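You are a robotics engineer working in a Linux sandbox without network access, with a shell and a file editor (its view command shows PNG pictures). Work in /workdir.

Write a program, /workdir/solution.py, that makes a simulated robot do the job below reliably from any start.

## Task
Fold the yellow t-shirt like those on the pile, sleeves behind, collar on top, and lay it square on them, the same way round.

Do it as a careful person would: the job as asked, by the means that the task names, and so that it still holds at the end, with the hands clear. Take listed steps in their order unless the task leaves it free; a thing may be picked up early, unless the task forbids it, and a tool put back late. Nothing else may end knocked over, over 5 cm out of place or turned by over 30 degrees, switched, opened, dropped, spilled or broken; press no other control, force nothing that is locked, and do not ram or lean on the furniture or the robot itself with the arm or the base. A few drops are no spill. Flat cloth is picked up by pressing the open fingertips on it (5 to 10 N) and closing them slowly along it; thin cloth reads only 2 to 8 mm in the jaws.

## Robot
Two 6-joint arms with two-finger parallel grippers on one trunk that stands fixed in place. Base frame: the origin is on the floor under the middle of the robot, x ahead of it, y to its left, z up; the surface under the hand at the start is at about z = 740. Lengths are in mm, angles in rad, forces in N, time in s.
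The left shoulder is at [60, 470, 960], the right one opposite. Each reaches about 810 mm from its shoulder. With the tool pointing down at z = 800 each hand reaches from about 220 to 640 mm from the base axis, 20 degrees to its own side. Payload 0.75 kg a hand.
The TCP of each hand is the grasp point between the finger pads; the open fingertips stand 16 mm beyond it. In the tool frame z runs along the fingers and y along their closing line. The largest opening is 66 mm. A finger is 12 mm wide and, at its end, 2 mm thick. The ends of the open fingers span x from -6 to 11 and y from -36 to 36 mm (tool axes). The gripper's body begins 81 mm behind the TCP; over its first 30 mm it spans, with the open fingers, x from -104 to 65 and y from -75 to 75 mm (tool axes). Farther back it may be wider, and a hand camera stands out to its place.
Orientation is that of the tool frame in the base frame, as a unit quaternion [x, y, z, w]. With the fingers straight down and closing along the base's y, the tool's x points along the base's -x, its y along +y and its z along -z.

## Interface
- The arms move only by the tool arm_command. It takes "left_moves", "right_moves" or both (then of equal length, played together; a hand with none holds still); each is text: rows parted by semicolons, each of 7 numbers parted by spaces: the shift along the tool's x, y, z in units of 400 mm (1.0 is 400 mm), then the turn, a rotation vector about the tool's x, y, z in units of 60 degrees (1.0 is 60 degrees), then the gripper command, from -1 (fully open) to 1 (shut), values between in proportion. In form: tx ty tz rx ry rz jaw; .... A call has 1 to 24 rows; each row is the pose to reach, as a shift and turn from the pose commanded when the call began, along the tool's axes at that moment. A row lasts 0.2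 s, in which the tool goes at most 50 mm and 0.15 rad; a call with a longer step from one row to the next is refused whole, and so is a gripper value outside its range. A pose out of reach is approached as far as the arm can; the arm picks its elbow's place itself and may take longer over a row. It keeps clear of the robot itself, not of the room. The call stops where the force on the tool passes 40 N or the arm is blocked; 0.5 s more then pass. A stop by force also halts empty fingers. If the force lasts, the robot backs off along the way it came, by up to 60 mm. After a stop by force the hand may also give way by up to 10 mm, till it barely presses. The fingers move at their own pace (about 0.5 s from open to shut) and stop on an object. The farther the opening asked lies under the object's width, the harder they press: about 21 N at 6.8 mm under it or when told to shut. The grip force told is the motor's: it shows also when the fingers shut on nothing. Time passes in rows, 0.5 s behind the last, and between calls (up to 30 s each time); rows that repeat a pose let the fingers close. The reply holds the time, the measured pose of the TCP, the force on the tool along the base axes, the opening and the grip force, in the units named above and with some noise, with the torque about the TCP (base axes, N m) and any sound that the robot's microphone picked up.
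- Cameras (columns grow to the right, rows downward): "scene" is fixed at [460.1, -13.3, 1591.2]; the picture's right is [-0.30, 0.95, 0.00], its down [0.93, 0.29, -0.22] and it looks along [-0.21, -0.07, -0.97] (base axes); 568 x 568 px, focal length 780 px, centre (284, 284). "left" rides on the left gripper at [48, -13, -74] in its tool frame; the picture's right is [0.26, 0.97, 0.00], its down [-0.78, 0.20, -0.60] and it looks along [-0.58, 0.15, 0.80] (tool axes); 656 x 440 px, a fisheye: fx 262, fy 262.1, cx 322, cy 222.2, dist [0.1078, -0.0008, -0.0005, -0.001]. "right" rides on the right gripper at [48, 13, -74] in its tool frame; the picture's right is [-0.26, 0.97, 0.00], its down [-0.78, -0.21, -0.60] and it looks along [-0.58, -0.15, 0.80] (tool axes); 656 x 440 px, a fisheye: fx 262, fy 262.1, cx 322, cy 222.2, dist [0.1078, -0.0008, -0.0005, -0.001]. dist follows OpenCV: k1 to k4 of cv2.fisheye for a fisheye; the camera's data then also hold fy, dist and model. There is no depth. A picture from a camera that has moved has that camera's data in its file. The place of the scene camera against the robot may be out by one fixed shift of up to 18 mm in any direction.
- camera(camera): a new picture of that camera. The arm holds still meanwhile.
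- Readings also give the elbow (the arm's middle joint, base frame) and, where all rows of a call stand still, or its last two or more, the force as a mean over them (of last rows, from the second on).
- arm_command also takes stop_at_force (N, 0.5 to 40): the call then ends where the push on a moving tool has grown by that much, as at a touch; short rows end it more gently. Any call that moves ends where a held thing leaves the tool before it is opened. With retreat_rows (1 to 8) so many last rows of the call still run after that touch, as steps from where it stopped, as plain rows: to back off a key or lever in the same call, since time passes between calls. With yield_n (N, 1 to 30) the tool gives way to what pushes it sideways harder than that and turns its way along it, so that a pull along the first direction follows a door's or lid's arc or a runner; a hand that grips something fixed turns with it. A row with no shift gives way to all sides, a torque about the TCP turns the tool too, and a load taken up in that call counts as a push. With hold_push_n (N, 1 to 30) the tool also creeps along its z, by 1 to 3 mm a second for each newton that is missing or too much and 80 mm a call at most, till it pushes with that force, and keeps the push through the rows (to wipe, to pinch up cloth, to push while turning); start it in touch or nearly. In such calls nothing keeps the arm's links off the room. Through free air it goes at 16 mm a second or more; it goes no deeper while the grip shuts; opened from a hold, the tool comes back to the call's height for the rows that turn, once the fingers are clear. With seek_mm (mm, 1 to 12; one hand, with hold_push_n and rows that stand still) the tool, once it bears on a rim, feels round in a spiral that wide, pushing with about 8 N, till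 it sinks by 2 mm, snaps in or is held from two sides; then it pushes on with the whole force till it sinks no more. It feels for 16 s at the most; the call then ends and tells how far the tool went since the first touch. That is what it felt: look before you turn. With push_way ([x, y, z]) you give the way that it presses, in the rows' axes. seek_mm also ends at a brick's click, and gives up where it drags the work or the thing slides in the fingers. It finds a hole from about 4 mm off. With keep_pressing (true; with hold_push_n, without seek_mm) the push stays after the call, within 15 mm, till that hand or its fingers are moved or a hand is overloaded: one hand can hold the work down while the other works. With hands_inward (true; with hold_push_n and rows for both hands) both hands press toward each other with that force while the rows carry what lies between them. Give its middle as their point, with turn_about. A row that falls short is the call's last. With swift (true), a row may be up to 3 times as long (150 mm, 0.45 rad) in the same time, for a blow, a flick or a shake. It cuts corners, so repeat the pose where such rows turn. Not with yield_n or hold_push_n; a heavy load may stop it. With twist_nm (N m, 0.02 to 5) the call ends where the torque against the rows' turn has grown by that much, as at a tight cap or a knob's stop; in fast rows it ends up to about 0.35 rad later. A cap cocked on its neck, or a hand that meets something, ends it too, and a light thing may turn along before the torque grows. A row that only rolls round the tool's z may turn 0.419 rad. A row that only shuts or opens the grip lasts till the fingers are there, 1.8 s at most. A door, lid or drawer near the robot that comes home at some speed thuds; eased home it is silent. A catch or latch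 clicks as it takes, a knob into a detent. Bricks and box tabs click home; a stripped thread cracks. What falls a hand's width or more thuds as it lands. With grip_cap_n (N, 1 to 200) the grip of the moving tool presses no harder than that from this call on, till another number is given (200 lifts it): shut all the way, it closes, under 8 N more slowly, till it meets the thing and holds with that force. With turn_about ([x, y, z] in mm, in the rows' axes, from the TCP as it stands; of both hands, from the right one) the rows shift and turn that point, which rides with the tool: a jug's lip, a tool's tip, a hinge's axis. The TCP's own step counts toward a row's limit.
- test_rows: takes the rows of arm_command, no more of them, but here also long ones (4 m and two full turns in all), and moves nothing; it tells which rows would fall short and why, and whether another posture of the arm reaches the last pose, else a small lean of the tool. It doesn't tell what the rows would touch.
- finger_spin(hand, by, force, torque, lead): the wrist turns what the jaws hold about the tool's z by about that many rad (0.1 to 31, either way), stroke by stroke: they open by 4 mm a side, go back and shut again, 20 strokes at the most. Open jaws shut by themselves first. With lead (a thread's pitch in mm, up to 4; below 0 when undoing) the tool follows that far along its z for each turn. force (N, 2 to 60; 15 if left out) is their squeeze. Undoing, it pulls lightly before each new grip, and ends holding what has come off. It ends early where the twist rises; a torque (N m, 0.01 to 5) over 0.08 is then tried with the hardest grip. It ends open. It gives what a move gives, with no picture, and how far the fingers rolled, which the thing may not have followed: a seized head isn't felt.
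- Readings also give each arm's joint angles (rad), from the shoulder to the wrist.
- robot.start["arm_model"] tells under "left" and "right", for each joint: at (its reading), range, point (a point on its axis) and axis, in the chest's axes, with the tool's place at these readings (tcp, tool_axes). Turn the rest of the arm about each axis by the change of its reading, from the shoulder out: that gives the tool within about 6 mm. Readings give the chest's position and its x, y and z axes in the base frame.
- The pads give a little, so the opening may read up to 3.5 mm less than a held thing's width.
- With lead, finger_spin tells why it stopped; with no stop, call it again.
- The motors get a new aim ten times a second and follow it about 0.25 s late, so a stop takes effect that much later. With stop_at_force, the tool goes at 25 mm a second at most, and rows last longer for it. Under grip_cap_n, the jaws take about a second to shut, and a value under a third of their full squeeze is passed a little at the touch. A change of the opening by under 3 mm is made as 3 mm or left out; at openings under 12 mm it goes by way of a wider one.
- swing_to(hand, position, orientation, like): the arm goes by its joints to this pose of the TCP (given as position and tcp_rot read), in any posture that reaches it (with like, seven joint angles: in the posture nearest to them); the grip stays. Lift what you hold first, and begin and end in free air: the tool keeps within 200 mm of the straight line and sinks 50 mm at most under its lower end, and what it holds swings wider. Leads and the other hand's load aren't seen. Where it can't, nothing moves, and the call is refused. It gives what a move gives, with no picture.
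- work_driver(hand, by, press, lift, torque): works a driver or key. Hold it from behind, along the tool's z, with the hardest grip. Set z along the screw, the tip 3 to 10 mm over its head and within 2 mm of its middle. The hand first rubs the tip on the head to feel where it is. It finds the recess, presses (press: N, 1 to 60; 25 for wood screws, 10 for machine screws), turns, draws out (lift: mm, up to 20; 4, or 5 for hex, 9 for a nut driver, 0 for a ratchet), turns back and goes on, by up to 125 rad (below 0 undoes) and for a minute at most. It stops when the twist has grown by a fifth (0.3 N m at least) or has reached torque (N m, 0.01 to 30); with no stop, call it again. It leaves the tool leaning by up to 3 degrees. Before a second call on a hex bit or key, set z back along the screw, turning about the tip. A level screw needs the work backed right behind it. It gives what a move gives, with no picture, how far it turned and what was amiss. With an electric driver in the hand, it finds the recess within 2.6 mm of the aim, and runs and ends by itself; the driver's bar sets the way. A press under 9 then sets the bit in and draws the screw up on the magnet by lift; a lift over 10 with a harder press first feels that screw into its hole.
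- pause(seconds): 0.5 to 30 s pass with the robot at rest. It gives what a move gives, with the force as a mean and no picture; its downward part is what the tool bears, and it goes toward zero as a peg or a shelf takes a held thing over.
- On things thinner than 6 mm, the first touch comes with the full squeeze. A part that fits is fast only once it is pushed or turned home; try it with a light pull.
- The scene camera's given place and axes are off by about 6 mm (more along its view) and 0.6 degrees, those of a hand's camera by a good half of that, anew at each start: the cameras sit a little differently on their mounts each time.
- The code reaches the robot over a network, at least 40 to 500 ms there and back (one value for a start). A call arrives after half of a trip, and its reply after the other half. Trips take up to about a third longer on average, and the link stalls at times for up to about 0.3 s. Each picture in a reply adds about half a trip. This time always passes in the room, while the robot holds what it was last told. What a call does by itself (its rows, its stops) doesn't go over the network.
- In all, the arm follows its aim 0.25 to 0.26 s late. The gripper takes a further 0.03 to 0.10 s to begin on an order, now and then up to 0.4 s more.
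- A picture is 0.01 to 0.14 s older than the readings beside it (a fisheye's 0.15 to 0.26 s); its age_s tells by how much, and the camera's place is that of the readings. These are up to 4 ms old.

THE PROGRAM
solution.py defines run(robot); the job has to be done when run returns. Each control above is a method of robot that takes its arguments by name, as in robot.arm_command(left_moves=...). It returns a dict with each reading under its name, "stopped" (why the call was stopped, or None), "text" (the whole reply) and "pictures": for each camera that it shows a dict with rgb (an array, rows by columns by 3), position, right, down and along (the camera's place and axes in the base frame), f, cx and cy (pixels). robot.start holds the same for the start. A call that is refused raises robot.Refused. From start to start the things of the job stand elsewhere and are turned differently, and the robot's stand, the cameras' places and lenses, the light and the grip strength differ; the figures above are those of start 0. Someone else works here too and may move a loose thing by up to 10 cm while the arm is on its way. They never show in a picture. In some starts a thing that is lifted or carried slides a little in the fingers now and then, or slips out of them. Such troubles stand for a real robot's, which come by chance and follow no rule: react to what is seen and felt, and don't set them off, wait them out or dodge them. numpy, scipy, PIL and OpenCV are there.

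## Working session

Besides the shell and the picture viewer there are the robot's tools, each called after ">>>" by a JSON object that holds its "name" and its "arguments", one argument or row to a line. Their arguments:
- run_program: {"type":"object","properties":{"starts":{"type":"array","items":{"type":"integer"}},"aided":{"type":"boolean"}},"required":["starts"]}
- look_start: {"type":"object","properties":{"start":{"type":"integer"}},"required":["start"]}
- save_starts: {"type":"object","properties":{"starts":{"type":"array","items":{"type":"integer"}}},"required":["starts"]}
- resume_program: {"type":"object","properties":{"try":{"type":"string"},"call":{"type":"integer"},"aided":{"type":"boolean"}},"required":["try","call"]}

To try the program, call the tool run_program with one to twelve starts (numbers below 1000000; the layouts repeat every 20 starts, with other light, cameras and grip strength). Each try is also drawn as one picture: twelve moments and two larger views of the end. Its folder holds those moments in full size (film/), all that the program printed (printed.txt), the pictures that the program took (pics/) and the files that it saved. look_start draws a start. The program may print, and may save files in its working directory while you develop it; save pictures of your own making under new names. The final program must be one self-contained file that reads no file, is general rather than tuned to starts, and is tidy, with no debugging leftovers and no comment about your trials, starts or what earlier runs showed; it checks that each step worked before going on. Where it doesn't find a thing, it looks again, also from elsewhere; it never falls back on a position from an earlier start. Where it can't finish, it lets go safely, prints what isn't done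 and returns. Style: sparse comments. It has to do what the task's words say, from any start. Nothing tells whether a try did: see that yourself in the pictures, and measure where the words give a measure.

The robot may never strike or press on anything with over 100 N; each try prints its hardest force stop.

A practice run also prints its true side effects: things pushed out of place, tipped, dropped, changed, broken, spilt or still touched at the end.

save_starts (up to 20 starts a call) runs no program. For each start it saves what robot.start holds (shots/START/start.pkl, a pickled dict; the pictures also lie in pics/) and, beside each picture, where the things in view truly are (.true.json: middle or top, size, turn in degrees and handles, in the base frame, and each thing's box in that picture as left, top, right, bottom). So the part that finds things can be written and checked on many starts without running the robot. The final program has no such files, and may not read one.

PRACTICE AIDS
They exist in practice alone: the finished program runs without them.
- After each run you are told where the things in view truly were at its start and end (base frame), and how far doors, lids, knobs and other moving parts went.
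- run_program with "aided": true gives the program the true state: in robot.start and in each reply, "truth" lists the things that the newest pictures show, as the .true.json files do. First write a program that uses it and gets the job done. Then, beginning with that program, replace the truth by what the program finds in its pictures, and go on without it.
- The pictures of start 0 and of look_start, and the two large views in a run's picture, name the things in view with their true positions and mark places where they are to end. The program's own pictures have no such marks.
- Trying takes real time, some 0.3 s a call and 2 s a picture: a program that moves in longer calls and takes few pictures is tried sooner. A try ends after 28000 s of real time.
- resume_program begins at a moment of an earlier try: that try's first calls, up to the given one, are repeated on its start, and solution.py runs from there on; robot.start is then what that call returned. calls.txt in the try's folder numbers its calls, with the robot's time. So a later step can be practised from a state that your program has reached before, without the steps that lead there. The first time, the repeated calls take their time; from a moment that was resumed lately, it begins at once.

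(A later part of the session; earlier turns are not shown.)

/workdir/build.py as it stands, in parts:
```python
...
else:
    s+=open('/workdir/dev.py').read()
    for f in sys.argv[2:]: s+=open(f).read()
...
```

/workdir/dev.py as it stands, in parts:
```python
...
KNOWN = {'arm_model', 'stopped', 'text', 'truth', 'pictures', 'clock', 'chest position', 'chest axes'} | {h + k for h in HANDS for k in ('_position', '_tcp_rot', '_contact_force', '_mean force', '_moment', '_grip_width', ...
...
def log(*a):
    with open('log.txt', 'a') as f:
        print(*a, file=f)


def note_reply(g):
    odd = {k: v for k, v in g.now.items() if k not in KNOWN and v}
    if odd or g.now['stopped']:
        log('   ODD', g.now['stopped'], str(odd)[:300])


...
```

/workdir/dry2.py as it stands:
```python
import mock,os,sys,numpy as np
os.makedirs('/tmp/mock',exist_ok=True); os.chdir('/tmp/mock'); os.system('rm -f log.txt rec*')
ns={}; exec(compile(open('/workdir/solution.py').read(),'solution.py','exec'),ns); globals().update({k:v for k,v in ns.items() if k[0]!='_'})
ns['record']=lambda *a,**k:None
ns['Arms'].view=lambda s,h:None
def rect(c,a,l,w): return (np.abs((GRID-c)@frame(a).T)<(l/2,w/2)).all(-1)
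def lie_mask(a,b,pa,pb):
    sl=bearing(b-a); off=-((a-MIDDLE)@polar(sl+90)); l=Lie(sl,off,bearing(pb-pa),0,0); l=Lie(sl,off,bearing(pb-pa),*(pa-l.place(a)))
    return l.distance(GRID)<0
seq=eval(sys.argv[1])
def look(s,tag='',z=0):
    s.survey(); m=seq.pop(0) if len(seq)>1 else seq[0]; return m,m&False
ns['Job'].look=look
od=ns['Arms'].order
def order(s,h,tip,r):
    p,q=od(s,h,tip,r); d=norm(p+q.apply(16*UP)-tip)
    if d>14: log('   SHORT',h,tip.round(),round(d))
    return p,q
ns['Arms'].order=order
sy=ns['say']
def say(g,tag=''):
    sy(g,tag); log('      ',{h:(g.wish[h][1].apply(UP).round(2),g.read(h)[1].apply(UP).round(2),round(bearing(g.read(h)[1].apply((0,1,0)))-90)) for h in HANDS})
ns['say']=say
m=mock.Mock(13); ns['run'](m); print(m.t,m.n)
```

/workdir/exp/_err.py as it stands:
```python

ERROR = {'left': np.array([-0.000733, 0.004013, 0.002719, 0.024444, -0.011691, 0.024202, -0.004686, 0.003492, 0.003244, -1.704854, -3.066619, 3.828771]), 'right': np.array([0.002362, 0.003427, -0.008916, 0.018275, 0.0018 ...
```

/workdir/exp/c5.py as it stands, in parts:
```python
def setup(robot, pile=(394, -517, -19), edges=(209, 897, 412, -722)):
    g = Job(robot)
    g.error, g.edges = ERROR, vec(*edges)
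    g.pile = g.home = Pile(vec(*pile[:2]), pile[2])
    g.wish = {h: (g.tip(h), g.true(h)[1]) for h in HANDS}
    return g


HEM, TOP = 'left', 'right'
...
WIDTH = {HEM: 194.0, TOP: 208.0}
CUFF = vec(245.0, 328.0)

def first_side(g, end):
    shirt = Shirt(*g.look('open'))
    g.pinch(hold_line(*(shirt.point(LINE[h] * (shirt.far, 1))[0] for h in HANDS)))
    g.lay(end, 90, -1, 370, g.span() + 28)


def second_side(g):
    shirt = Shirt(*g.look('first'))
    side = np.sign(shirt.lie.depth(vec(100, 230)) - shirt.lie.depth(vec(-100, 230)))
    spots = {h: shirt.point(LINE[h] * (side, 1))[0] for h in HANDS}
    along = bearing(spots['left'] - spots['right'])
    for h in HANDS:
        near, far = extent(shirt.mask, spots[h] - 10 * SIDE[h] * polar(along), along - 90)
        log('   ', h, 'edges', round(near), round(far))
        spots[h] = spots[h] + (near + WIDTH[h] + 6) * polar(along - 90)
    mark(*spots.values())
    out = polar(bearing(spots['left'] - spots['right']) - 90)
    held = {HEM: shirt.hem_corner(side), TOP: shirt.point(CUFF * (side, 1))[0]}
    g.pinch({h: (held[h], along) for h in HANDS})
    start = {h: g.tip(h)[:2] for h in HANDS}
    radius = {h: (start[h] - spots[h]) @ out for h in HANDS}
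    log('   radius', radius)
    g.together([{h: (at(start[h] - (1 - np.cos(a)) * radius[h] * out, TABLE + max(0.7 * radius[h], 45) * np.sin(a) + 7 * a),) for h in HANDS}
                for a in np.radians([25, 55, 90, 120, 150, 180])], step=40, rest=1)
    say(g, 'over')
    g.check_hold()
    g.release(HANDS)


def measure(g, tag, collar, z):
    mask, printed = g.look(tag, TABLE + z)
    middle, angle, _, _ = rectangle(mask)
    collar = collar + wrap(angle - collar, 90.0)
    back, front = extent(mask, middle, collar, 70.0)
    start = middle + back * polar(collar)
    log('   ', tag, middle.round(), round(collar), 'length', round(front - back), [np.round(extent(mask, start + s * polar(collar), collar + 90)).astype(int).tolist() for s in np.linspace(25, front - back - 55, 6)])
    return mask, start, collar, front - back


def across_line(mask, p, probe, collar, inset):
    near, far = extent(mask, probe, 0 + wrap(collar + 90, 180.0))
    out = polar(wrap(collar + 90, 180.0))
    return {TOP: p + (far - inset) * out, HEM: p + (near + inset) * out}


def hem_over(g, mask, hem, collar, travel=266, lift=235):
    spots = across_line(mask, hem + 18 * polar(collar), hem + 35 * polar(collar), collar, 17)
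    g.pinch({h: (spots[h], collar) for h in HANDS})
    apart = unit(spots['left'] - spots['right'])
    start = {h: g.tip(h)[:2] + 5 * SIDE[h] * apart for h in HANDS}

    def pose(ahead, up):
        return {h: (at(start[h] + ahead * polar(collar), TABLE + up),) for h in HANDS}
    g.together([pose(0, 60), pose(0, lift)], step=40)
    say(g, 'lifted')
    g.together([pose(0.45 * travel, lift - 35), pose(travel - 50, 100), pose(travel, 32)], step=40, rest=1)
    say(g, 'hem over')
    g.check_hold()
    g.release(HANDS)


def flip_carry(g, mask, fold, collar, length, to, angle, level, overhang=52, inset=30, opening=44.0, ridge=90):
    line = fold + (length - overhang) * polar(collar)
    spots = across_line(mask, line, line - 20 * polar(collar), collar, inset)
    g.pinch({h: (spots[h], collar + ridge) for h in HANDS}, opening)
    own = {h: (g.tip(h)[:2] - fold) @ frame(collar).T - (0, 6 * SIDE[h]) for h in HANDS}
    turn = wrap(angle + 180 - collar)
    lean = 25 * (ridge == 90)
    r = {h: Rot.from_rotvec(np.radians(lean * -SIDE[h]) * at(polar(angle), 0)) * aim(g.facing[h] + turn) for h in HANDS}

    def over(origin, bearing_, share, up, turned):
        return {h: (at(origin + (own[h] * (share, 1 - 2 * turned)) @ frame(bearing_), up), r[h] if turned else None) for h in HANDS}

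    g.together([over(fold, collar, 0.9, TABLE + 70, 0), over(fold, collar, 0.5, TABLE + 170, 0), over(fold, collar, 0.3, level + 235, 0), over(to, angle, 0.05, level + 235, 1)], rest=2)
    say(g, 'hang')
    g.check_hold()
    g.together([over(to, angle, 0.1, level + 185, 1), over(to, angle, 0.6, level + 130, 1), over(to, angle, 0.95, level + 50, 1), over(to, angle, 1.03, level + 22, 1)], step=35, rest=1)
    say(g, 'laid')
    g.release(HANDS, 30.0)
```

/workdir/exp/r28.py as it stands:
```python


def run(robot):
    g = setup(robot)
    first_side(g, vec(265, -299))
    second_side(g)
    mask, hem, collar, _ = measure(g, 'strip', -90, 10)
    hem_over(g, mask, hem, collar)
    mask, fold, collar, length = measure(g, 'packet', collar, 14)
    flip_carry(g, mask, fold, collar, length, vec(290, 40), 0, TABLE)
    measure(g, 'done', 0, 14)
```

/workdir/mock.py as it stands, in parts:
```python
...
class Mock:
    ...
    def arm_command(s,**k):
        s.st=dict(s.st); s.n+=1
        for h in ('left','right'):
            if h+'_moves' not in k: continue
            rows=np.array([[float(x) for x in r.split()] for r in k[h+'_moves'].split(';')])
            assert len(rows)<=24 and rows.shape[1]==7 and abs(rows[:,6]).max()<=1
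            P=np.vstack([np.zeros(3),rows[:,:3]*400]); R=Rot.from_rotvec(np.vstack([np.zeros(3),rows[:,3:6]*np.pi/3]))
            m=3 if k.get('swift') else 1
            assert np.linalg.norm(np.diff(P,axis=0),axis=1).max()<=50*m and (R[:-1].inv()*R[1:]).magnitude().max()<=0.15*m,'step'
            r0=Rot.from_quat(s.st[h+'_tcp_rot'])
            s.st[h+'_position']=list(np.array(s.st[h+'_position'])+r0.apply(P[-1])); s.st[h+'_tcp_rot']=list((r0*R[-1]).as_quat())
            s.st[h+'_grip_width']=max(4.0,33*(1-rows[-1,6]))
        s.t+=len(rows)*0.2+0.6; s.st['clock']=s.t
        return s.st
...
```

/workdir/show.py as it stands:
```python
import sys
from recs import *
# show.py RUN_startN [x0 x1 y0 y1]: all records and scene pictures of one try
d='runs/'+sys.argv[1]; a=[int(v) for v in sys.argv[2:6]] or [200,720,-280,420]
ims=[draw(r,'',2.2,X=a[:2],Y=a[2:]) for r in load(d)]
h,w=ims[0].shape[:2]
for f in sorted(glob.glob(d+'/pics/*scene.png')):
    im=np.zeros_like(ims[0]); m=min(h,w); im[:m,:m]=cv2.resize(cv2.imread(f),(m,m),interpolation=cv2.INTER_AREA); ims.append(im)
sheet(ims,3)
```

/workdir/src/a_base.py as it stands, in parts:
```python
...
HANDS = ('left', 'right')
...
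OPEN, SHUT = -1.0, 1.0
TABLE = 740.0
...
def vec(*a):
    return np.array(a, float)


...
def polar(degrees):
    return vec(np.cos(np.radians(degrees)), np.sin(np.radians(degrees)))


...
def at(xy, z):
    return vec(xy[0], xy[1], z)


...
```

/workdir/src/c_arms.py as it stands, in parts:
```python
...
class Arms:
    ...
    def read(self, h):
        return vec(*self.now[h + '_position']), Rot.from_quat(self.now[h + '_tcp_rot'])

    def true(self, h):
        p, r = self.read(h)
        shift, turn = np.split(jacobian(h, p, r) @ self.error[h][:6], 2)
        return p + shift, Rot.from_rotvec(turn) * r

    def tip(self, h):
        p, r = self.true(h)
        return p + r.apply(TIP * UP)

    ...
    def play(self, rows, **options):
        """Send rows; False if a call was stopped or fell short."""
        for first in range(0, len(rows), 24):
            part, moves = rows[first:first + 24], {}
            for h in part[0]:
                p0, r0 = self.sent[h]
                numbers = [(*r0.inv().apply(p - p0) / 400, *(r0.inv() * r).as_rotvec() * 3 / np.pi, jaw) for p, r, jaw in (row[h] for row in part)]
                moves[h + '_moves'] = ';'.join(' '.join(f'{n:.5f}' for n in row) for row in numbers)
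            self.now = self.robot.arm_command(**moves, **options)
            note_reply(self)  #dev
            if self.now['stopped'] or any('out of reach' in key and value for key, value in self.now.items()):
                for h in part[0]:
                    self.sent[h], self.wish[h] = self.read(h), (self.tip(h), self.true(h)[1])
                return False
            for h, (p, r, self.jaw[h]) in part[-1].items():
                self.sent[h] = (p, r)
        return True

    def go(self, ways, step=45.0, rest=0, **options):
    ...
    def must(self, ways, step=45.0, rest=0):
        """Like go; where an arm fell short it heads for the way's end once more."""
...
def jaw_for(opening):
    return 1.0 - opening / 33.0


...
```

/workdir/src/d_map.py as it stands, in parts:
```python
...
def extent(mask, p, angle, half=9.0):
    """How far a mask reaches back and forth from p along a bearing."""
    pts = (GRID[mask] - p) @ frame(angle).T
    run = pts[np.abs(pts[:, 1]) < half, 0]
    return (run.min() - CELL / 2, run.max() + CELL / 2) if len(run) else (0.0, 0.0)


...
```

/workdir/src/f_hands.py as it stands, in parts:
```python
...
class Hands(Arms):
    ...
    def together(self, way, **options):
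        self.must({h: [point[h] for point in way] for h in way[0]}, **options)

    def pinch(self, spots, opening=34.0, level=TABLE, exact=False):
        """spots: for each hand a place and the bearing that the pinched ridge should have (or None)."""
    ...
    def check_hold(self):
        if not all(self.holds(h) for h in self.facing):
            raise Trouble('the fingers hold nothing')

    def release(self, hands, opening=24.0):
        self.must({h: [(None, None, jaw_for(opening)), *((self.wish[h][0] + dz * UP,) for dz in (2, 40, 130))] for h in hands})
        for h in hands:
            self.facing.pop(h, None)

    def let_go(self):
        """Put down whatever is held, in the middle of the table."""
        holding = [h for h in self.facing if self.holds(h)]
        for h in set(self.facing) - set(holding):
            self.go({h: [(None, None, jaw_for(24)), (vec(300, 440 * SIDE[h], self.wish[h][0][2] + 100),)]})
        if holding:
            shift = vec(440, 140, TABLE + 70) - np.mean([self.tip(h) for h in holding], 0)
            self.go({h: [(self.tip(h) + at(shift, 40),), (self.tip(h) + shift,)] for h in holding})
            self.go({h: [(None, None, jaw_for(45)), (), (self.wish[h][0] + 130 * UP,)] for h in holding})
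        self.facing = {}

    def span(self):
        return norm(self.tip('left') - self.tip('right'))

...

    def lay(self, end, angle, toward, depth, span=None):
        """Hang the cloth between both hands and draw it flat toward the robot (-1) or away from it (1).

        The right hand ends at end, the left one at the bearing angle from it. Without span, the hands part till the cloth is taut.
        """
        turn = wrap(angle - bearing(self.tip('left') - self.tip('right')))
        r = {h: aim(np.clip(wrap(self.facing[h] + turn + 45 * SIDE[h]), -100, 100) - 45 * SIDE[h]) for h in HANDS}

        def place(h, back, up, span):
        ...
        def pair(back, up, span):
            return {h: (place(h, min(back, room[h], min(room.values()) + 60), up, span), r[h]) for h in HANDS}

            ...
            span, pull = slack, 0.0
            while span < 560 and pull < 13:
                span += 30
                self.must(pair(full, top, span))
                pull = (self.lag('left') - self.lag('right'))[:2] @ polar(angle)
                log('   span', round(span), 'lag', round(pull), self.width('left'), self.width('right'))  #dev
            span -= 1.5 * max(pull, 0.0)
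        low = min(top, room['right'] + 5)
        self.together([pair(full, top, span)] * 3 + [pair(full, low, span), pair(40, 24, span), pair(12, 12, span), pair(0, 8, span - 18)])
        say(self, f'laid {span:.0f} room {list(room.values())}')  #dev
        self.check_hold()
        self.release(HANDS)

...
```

View /workdir/v/m.png

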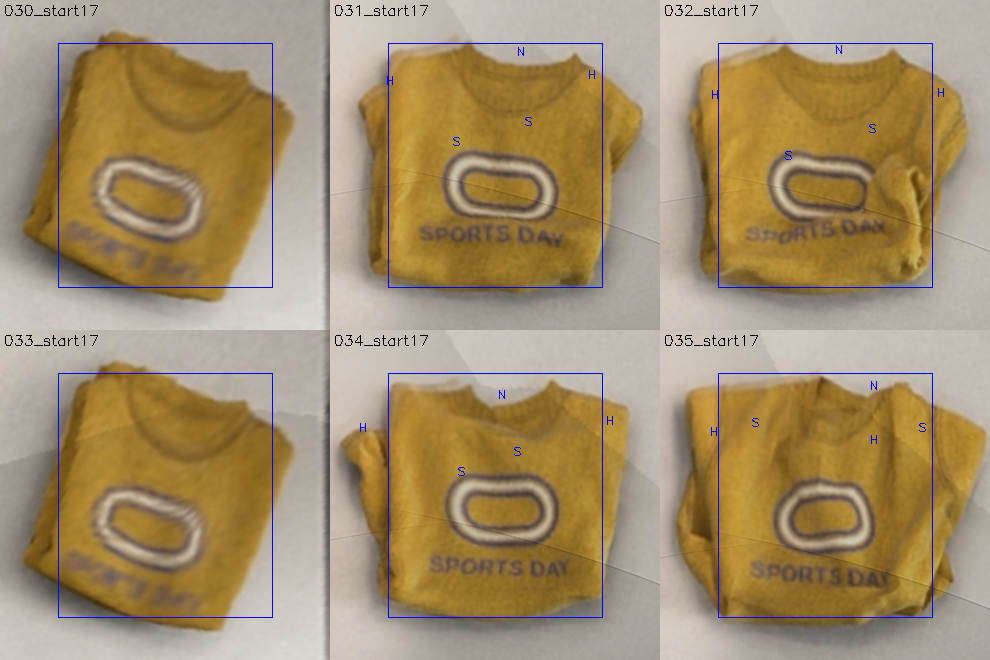

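```bash
cd /workdir
python - <<'E'
s=open('/workdir/dev.py').read()
s=s.replace("""def note_reply(g):
    odd = {k: v for k, v in g.now.items() if k not in KNOWN and v}""","""def note_sent(g):
    with open('sent.pkl', 'ab') as f:
        pickle.dump((g.now['clock'], {h: (p, r.as_quat()) for h, (p, r) in g.sent.items()}, dict(g.jaw)), f)


def note_reply(g):
    odd = {k: v for k, v in g.now.items() if k not in KNOWN and v and k != 'stops so far'}""")
open('/workdir/dev.py','w').write(s)
s=open('/workdir/src/c_arms.py').read()
s=s.replace("""                self.sent[h] = (p, r)
        return True""","""                self.sent[h] = (p, r)
            note_sent(self)  #dev
        return True""")
open('/workdir/src/c_arms.py','w').write(s)
s=open('/workdir/src/f_hands.py').read()
old=s[s.index("    def release(self"):s.index("    def let_go")]
new='''    def release(self, hands, opening=24.0, onward=vec(0, 0)):
        """Open the fingers while they draw onward off the cloth, then lift them."""
        self.must({h: [(self.wish[h][0] + at(share * onward, dz), None, jaw_for(opening)) for share, dz in ((0.15, 0), (0.6, 2), (1, 40), (1, 130))] for h in hands})
        for h in hands:
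            self.facing.pop(h, None)

'''
s=s.replace(old,new)
s=s.replace("def lay(self, end, angle, toward, depth, span=None):","def lay(self, end, angle, toward, depth, span=None, hem=None):")
s=s.replace("""        self.together([pair(full, top, span)] * 3 + [pair(full, low, span), pair(40, 24, span), pair(12, 12, span), pair(0, 8, span - 18)])
""","""        way = [pair(full, top, span)] * 3 + [pair(full, low, span), pair(full - 110, low - 110, span), pair(40, 24, span), pair(12, 12, span), pair(0, 8, span - 18)]
        if hem:
            way[4][hem], way[5][hem] = pair(full - 50, low - 110, span - 6)[hem], pair(95, 24, span - 4)[hem]
        self.together(way)
""")
open('/workdir/src/f_hands.py','w').write(s)

s=open('/workdir/exp/c5.py').read()
s=s.replace("""    g.wish = {h: (g.tip(h), g.true(h)[1]) for h in HANDS}
    return g""","""    for h in HANDS:
        for _ in range(3):
            g.now = robot.arm_command(**{h + '_moves': '0 0 -0.03 0 0 0 1;0 0 -0.06 0 0 0 1;0.03 0 -0.06 0 0 0 1'}, stop_at_force=0.5)
            if g.now['stopped']:
                break
        log('sync', h, g.now['stopped'])
        g.sent[h], g.jaw[h] = g.read(h), SHUT
    g.wish = {h: (g.tip(h), g.true(h)[1]) for h in HANDS}
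    return g


find_pile = lambda views: None""")
s=s.replace("g.lay(end, 90, -1, 370, g.span() + 28)","g.lay(end, 90, -1, 370, g.span() + 28, HEM)")
s=s.replace("CUFF = vec(245.0, 328.0)","CUFF = vec(236.0, 326.0)")
s=s.replace("g.pinch({h: (held[h], along) for h in HANDS})","g.pinch({h: (held[h], along) for h in HANDS}, 44.0)")
old=s[s.index("    g.together([{h: (at(start[h] - (1 - np.cos(a))"):s.index("def measure")]
new='''    g.together([{h: (at(start[h] - share * (radius[h] + 4) * out, TABLE + 22 + up * max(0.7 * radius[h] - 22, 25)),) for h in HANDS}
                for share, up in ((0.1, 0.3), (0.5, 0.9), (1.0, 1.0), (1.4, 0.5), (1.7, 0.1), (2.0, 0.0))], step=40, rest=1)
    say(g, 'over')
    g.check_hold()
    g.release(HANDS, 24.0, -40 * out)


'''
s=s.replace(old,new)
s=s.replace("""    g.together([pose(0.45 * travel, lift - 35), pose(travel - 50, 100), pose(travel, 32)], step=40, rest=1)
    say(g, 'hem over')
    g.check_hold()
    g.release(HANDS)""","""    g.together([pose(0.35 * travel, lift - 60), pose(travel - 80, 58), pose(travel, 36)], step=40, rest=1)
    say(g, 'hem over')
    g.check_hold()
    g.release(HANDS, 24.0, 40 * polar(collar))""")
s=s.replace("hem + 18 * polar(collar), hem + 35","hem + 13 * polar(collar), hem + 35")
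s=s.replace("""overhang=52, inset=30, opening=44.0, ridge=90):
    line = fold + (length - overhang) * polar(collar)
    spots = across_line(mask, line, line - 20 * polar(collar), collar, inset)
""","""overhang=32, inset=32, opening=60.0, ridge=90):
    line = fold + (length - 80) * polar(collar)
    spots = across_line(mask, line, line, collar, inset)
    spots = {h: p + (extent(mask, p, collar, 5.0)[1] - overhang) * polar(collar) for h, p in spots.items()}
""")
s=s.replace("""    g.together([over(to, angle, 0.1, level + 185, 1), over(to, angle, 0.6, level + 130, 1), over(to, angle, 0.95, level + 50, 1), over(to, angle, 1.03, level + 22, 1)], step=35, rest=1)
    say(g, 'laid')
    g.release(HANDS, 30.0)""","""    g.together([over(to, angle, 0.0, level + 175, 1), over(to, angle, 0.5, level + 115, 1), over(to, angle, 0.85, level + 40, 1), over(to, angle, 1.0, level + 18, 1)], step=35, rest=1)
    say(g, 'laid')
    g.release(HANDS, 30.0, 40 * polar(angle))""")
s=s.replace("travel=266","travel=272")
open('/workdir/exp/c5.py','w').write(s)
E
python build.py dev exp/_err.py exp/c5.py exp/r28.py
sed -i "s/s.t+=len(rows)\*0.2+0.6; s.st\['clock'\]=s.t/s.t+=len(rows)*0.2+0.6; s.st['clock']=s.t; s.st['stopped']='x' if k.get('stop_at_force') else None/" mock.py
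python dry2.py "[lie_mask(vec(157,14),vec(150,398),vec(282,314),vec(282,-70)),lie_mask(vec(101,15),vec(109,416),vec(265,102),vec(265,-299)),rect(vec(368,-115),90,466,204),rect(vec(368,-100),90,238,204),rect(vec(410,40),0,238,208)]"; grep -v "own\|array" /tmp/mock/log.txt | cut -c1-120
```

```text
1219 lines
86.8 32
sync left x
sync right x
   lie [ 91. 149. -90. 285.  95.] misfit 0.005 up False collar -91
[12.0 5s] pinched | l [533 312 718] d[0 0 0] F[0 0 0] w4.0 | r [534 -99 714] d[0 0 0] F[-1  0  0] w4.0
[23.0 5s] laid 439 room [420.0, 420.0] | l [265 122 748] d[0 0 0] F[0 0 0] w4.0 | r [ 265 -299  748] d[0 0 0] F[-1  0  0
   lie [  89.  102.  -90.  267. -111.] misfit 0.007 up False collar -89
    left edges -203 71
    right edges -217 68
[35.8 5s] pinched | l [517 115 715] d[0 0 0] F[0 0 0] w4.0 | r [ 601 -207  714] d[0 0 0] F[-1  0  0] w4.0
   radius {'left': 52.40277059018247, 'right': 124.76540303791619}
[38.8 6s] over | l [404 111 762] d[0 0 0] F[0 0 0] w4.0 | r [ 344 -216  762] d[0 0 0] F[-1  0  0] w4.0
    strip [ 368. -114.] -90 length 465 [[-102, 102], [-102, 102], [-102, 102], [-102, 102], [-102, 102], [-102, 102]]
[51.6 6s] pinched | l [278 112 721] d[0 0 0] F[0 0 0] w4.0 | r [448  99 710] d[0 0 0] F[-1  0  0] w4.0
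[53.8 6s] lifted | l [273 112 975] d[0 0 0] F[0 0 0] w4.0 | r [453  99 975] d[0 0 0] F[-1  0  0] w4.0
[56.6 6s] hem over | l [ 273 -159  776] d[0 0 0] F[0 0 0] w4.0 | r [ 453 -173  776] d[0 0 0] F[-1  0  0] w4.0
    packet [368. -99.] -90 length 237 [[-102, 102], [-102, 102], [-102, 102], [-102, 102], [-102, 102], [-102, 102]]
[70.6 6s] pinched | l [ 295 -178  710] d[0 0 0] F[0 0 0] w4.0 | r [ 431 -190  719] d[0 0 0] F[-1  0  0] w4.0
[75.8 6s] hang | l [300 119 975] d[0 0 0] F[0 0 0] w4.0 | r [300 -30 975] d[0 0 0] F[-1  0  0] w4.0
[78.8 6s] laid | l [487 119 758] d[0 0 0] F[0 0 0] w4.0 | r [500 -30 758] d[0 0 0] F[-1  0  0] w4.0
    done [411.  39.] 0 length 237 [[-104, 104], [-104, 104], [-104, 104], [-104, 104], [-104, 104], [-104, 104]]
```

>>> {"name": "resume_program", "arguments": {
  "try": "026_start17",
  "call": 106,
  "aided": true
}}

```text
start 17: the program crashed; ended at 283 s after 43 calls; force stops 0; side effects: sports tee is still touched; picture: runs/036_start17/film.png
truly, at the start (base frame, mm): yellow t-shirt middle [498.0, -98.0, 775.0], its own corners (two of the hem, then the upper outer ends) [[424.0, -66.0, 742.0], [502.0, -76.0, 741.0], [479.0, -197.0, 741.0], [467.0, -9.0, 743.0]], the middle of its top edge [566.0, -180.0, 742.0], 17% lying open; folded yellow t-shirt middle [395.0, -525.0, 771.0], turned -110.0 degrees; folded yellow t-shirt middle [405.0, -523.0, 750.0], turned -112.0 degrees
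truly, at the end (base frame, mm): yellow t-shirt middle [349.0, -115.0, 753.0], its own corners (two of the hem, then the upper outer ends) [[339.0, -189.0, 770.0], [396.0, -154.0, 787.0], [320.0, -139.0, 756.0], [392.0, -179.0, 750.0]], the middle of its top edge [329.0, -251.0, 742.0], 28% lying open; folded yellow t-shirt middle [405.0, -523.0, 750.0], turned -112.0 degrees; folded yellow t-shirt middle [395.0, -525.0, 771.0], turned -110.0 degrees
Traceback (most recent call last):
  File "solution.py", line 1218, in run
    flip_carry(g, mask, fold, collar, length, vec(290, 40), 0, TABLE)
    ~~~~~~~~~~^^^^^^^^^^^^^^^^^^^^^^^^^^^^^^^^^^^^^^^^^^^^^^^^^^^^^^^
  File "solution.py", line 1194, in flip_carry
    g.pinch({h: (spots[h], collar + ridge) for h in HANDS}, opening)
    ~~~~~~~^^^^^^^^^^^^^^^^^^^^^^^^^^^^^^^^^^^^^^^^^^^^^^^^^^^^^^^^^
  File "solution.py", line 614, in pinch
    self.must(ways, rest=1)
    ~~~~~~~~~^^^^^^^^^^^^^^
  File "solution.py", line 343, in must
    raise Trouble(self.now['stopped'] or 'an arm did not get to its place')
<run_path>.Trouble: an arm did not get to its place
```

```bash
cd /workdir; cut -c1-200 runs/036_start17/log.txt; python show.py 036_start17 180 720 -400 400
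```

```text
sync left stopped in row 2 (left hand): the force on the tool changed by as much as was asked; the commanded pose now lies on the row's line, as far along as the tool got
sync right stopped in row 1 (right hand): the force on the tool changed by as much as was asked; the commanded pose now lies on the row's line, as far along as the tool got
[202.4 23s] look 0 open area 142 | l [ 272  297 1232] d[ 2 -3 -2] F[ 4 -4  6] w0.0 | r [ 271 -128 1225] d[  1   2 -10] F[ 1  1 -2] w0.0
     own [[561, 351, 744], [286, 334, 752], [373, -14, 741], [683, -7, 746]] neck [433, -110, 742] open 0.81 top 767.0
   lie [ 90. 133. -86. 283.  95.] misfit 0.059 up True collar -86
[213.1 36s] down | l [494 330 739] d[ 4 -3 11] F[-2  1 17] w34.3 | r [541 -73 745] d[ 5  8 22] F[-12  -8  14] w34.3
     own [[562, 350, 743], [285, 335, 752], [373, -14, 741], [684, -7, 745]] neck [434, -110, 742] open 0.81 top 767.0
[215.3 46s] pinched | l [496 329 740] d[ 7 -3  8] F[ 0 -1 14] w6.2 | r [543 -70 745] d[ 6 11 21] F[-1  0 12] w3.1
     own [[547, 354, 743], [279, 347, 752], [379, -15, 741], [682, -9, 747]] neck [449, -109, 742] open 0.8 top 764.0
[227.2 103s] laid 430 room [420.0, 420.0] | l [267 118 745] d[ 2  5 -3] F[0 2 3] w2.3 | r [ 270 -293  752] d[5 5 3] F[2 1 4] w2.7
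     own [[320, 131, 748], [501, 146, 742], [601, -212, 741], [413, -249, 756]] neck [350, -326, 744] open 0.72 top 762.0
[235.4 123s] look 1 first area 126 | l [ 271  297 1232] d[ 1 -3 -3] F[ 5 -3  7] w0.0 | r [ 271 -127 1227] d[ 1  4 -8] F[3 8 5] w0.0
     own [[330, 129, 747], [503, 145, 742], [600, -212, 741], [414, -248, 756]] neck [353, -327, 742] open 0.71 top 765.0
   lie [ 90.  86. -90. 267. -99.] misfit 0.035 up False collar -90
    left edges -188 71
    right edges -209 65
[241.6 129s] down | l [501 131 740] d[ 3 -5 15] F[-4  2 18] w44.1 | r [ 588 -193  743] d[ 5  7 19] F[-5 -3 16] w44.1
     own [[330, 129, 747], [504, 143, 742], [601, -209, 741], [414, -248, 756]] neck [353, -326, 742] open 0.72 top 765.0
[243.8 141s] pinched | l [503 129 740] d[ 4 -7 12] F[ 1 -2 12] w5.1 | r [ 589 -191  743] d[ 5  9 17] F[-4 -1 13] w5.5
     own [[345, 134, 747], [500, 135, 741], [590, -205, 741], [426, -243, 756]] neck [368, -324, 742] open 0.7 top 766.0
   radius {'left': 41.35271985859423, 'right': 117.75835824850952}
[246.9 160s] over | l [411 131 749] d[ -1   4 -13] F[ 9 -8 -2] w4.7 | r [ 345 -197  754] d[ 0  1 -8] F[ 6  4 -4] w2.7
     own [[337, 136, 747], [408, 137, 750], [345, -209, 753], [402, -240, 756]] neck [348, -323, 742] open 0.5 top 776.0
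[254.9 183s] look 2 strip area 86 | l [ 271  298 1233] d[ 1 -2 -2] F[ 4 -5 10] w0.0 | r [ 268 -130 1228] d[-2  0 -7] F[ 0 -3 -5] w0.0
     own [[335, 135, 753], [408, 136, 760], [342, -209, 762], [405, -241, 755]] neck [348, -323, 742] open 0.5 top 777.0
    strip [352. -93.] -90 length 474 [[-84, 96], [-87, 99], [-90, 99], [-90, 99], [-90, 102], [-102, 102]]
[260.4 190s] down | l [282 132 742] d[ 4 -4 12] F[-1  3 17] w33.9 | r [433 133 747] d[ 5 10 28] F[ -8 -11  15] w33.9
     own [[336, 137, 747], [411, 143, 757], [343, -207, 762], [406, -239, 755]] neck [348, -321, 742] open 0.51 top 777.0
[262.5 205s] pinched | l [287 131 742] d[ 8 -4  9] F[ 2  0 14] w7.4 | r [432 136 747] d[ 4 12 26] F[-3 -1 11] w3.5
     own [[327, 143, 747], [424, 141, 757], [347, -200, 762], [409, -233, 755]] neck [351, -314, 742] open 0.5 top 777.0
[264.9 222s] lifted | l [284 134 960] d[  2   2 -15] F[ 0  1 -6] w5.5 | r [434 137 945] d[ -3   2 -29] F[ 1  2 -3] w3.5
     own [[331, 142, 961], [420, 135, 958], [336, -97, 762], [400, -129, 755]] neck [343, -212, 742] open 0.38 top 972.0
[267.9 240s] hem over | l [ 286 -138  774] d[ 4  2 -1] F[-1  4  2] w5.5 | r [ 434 -131  768] d[-2  5 -8] F[ 7  5 -3] w3.5
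     own [[333, -129, 780], [424, -133, 783], [320, -140, 756], [393, -176, 755]] neck [329, -251, 742] open 0.28 top 798.0
[276.8 266s] look 3 packet area 46 | l [ 271  297 1232] d[ 2 -3 -2] F[ 6 -5  9] w0.0 | r [ 270 -128 1225] d[ 0  2 -9] F[ 0 -2 -6] w0.0
     own [[339, -188, 770], [401, -153, 791], [320, -139, 756], [393, -176, 755]] neck [329, -251, 742] open 0.28 top 796.0
    packet [ 349. -129.] -95 length 249 [[-106, 106], [-105, 101], [-104, 99], [-105, 102], [-105, 91], [-103, 95]]
   ODD None {'left hand out of reach, approached as far as the arm can': "row 17 (row 17: the arm would meet the robot's body; short by 11.0 mm and 0.0 rad)"}
   ODD None {'left hand out of reach, approached as far as the arm can': "row 1 (row 1: the arm would meet the robot's body; short by 29.0 mm and 0.0 rad)"}
```

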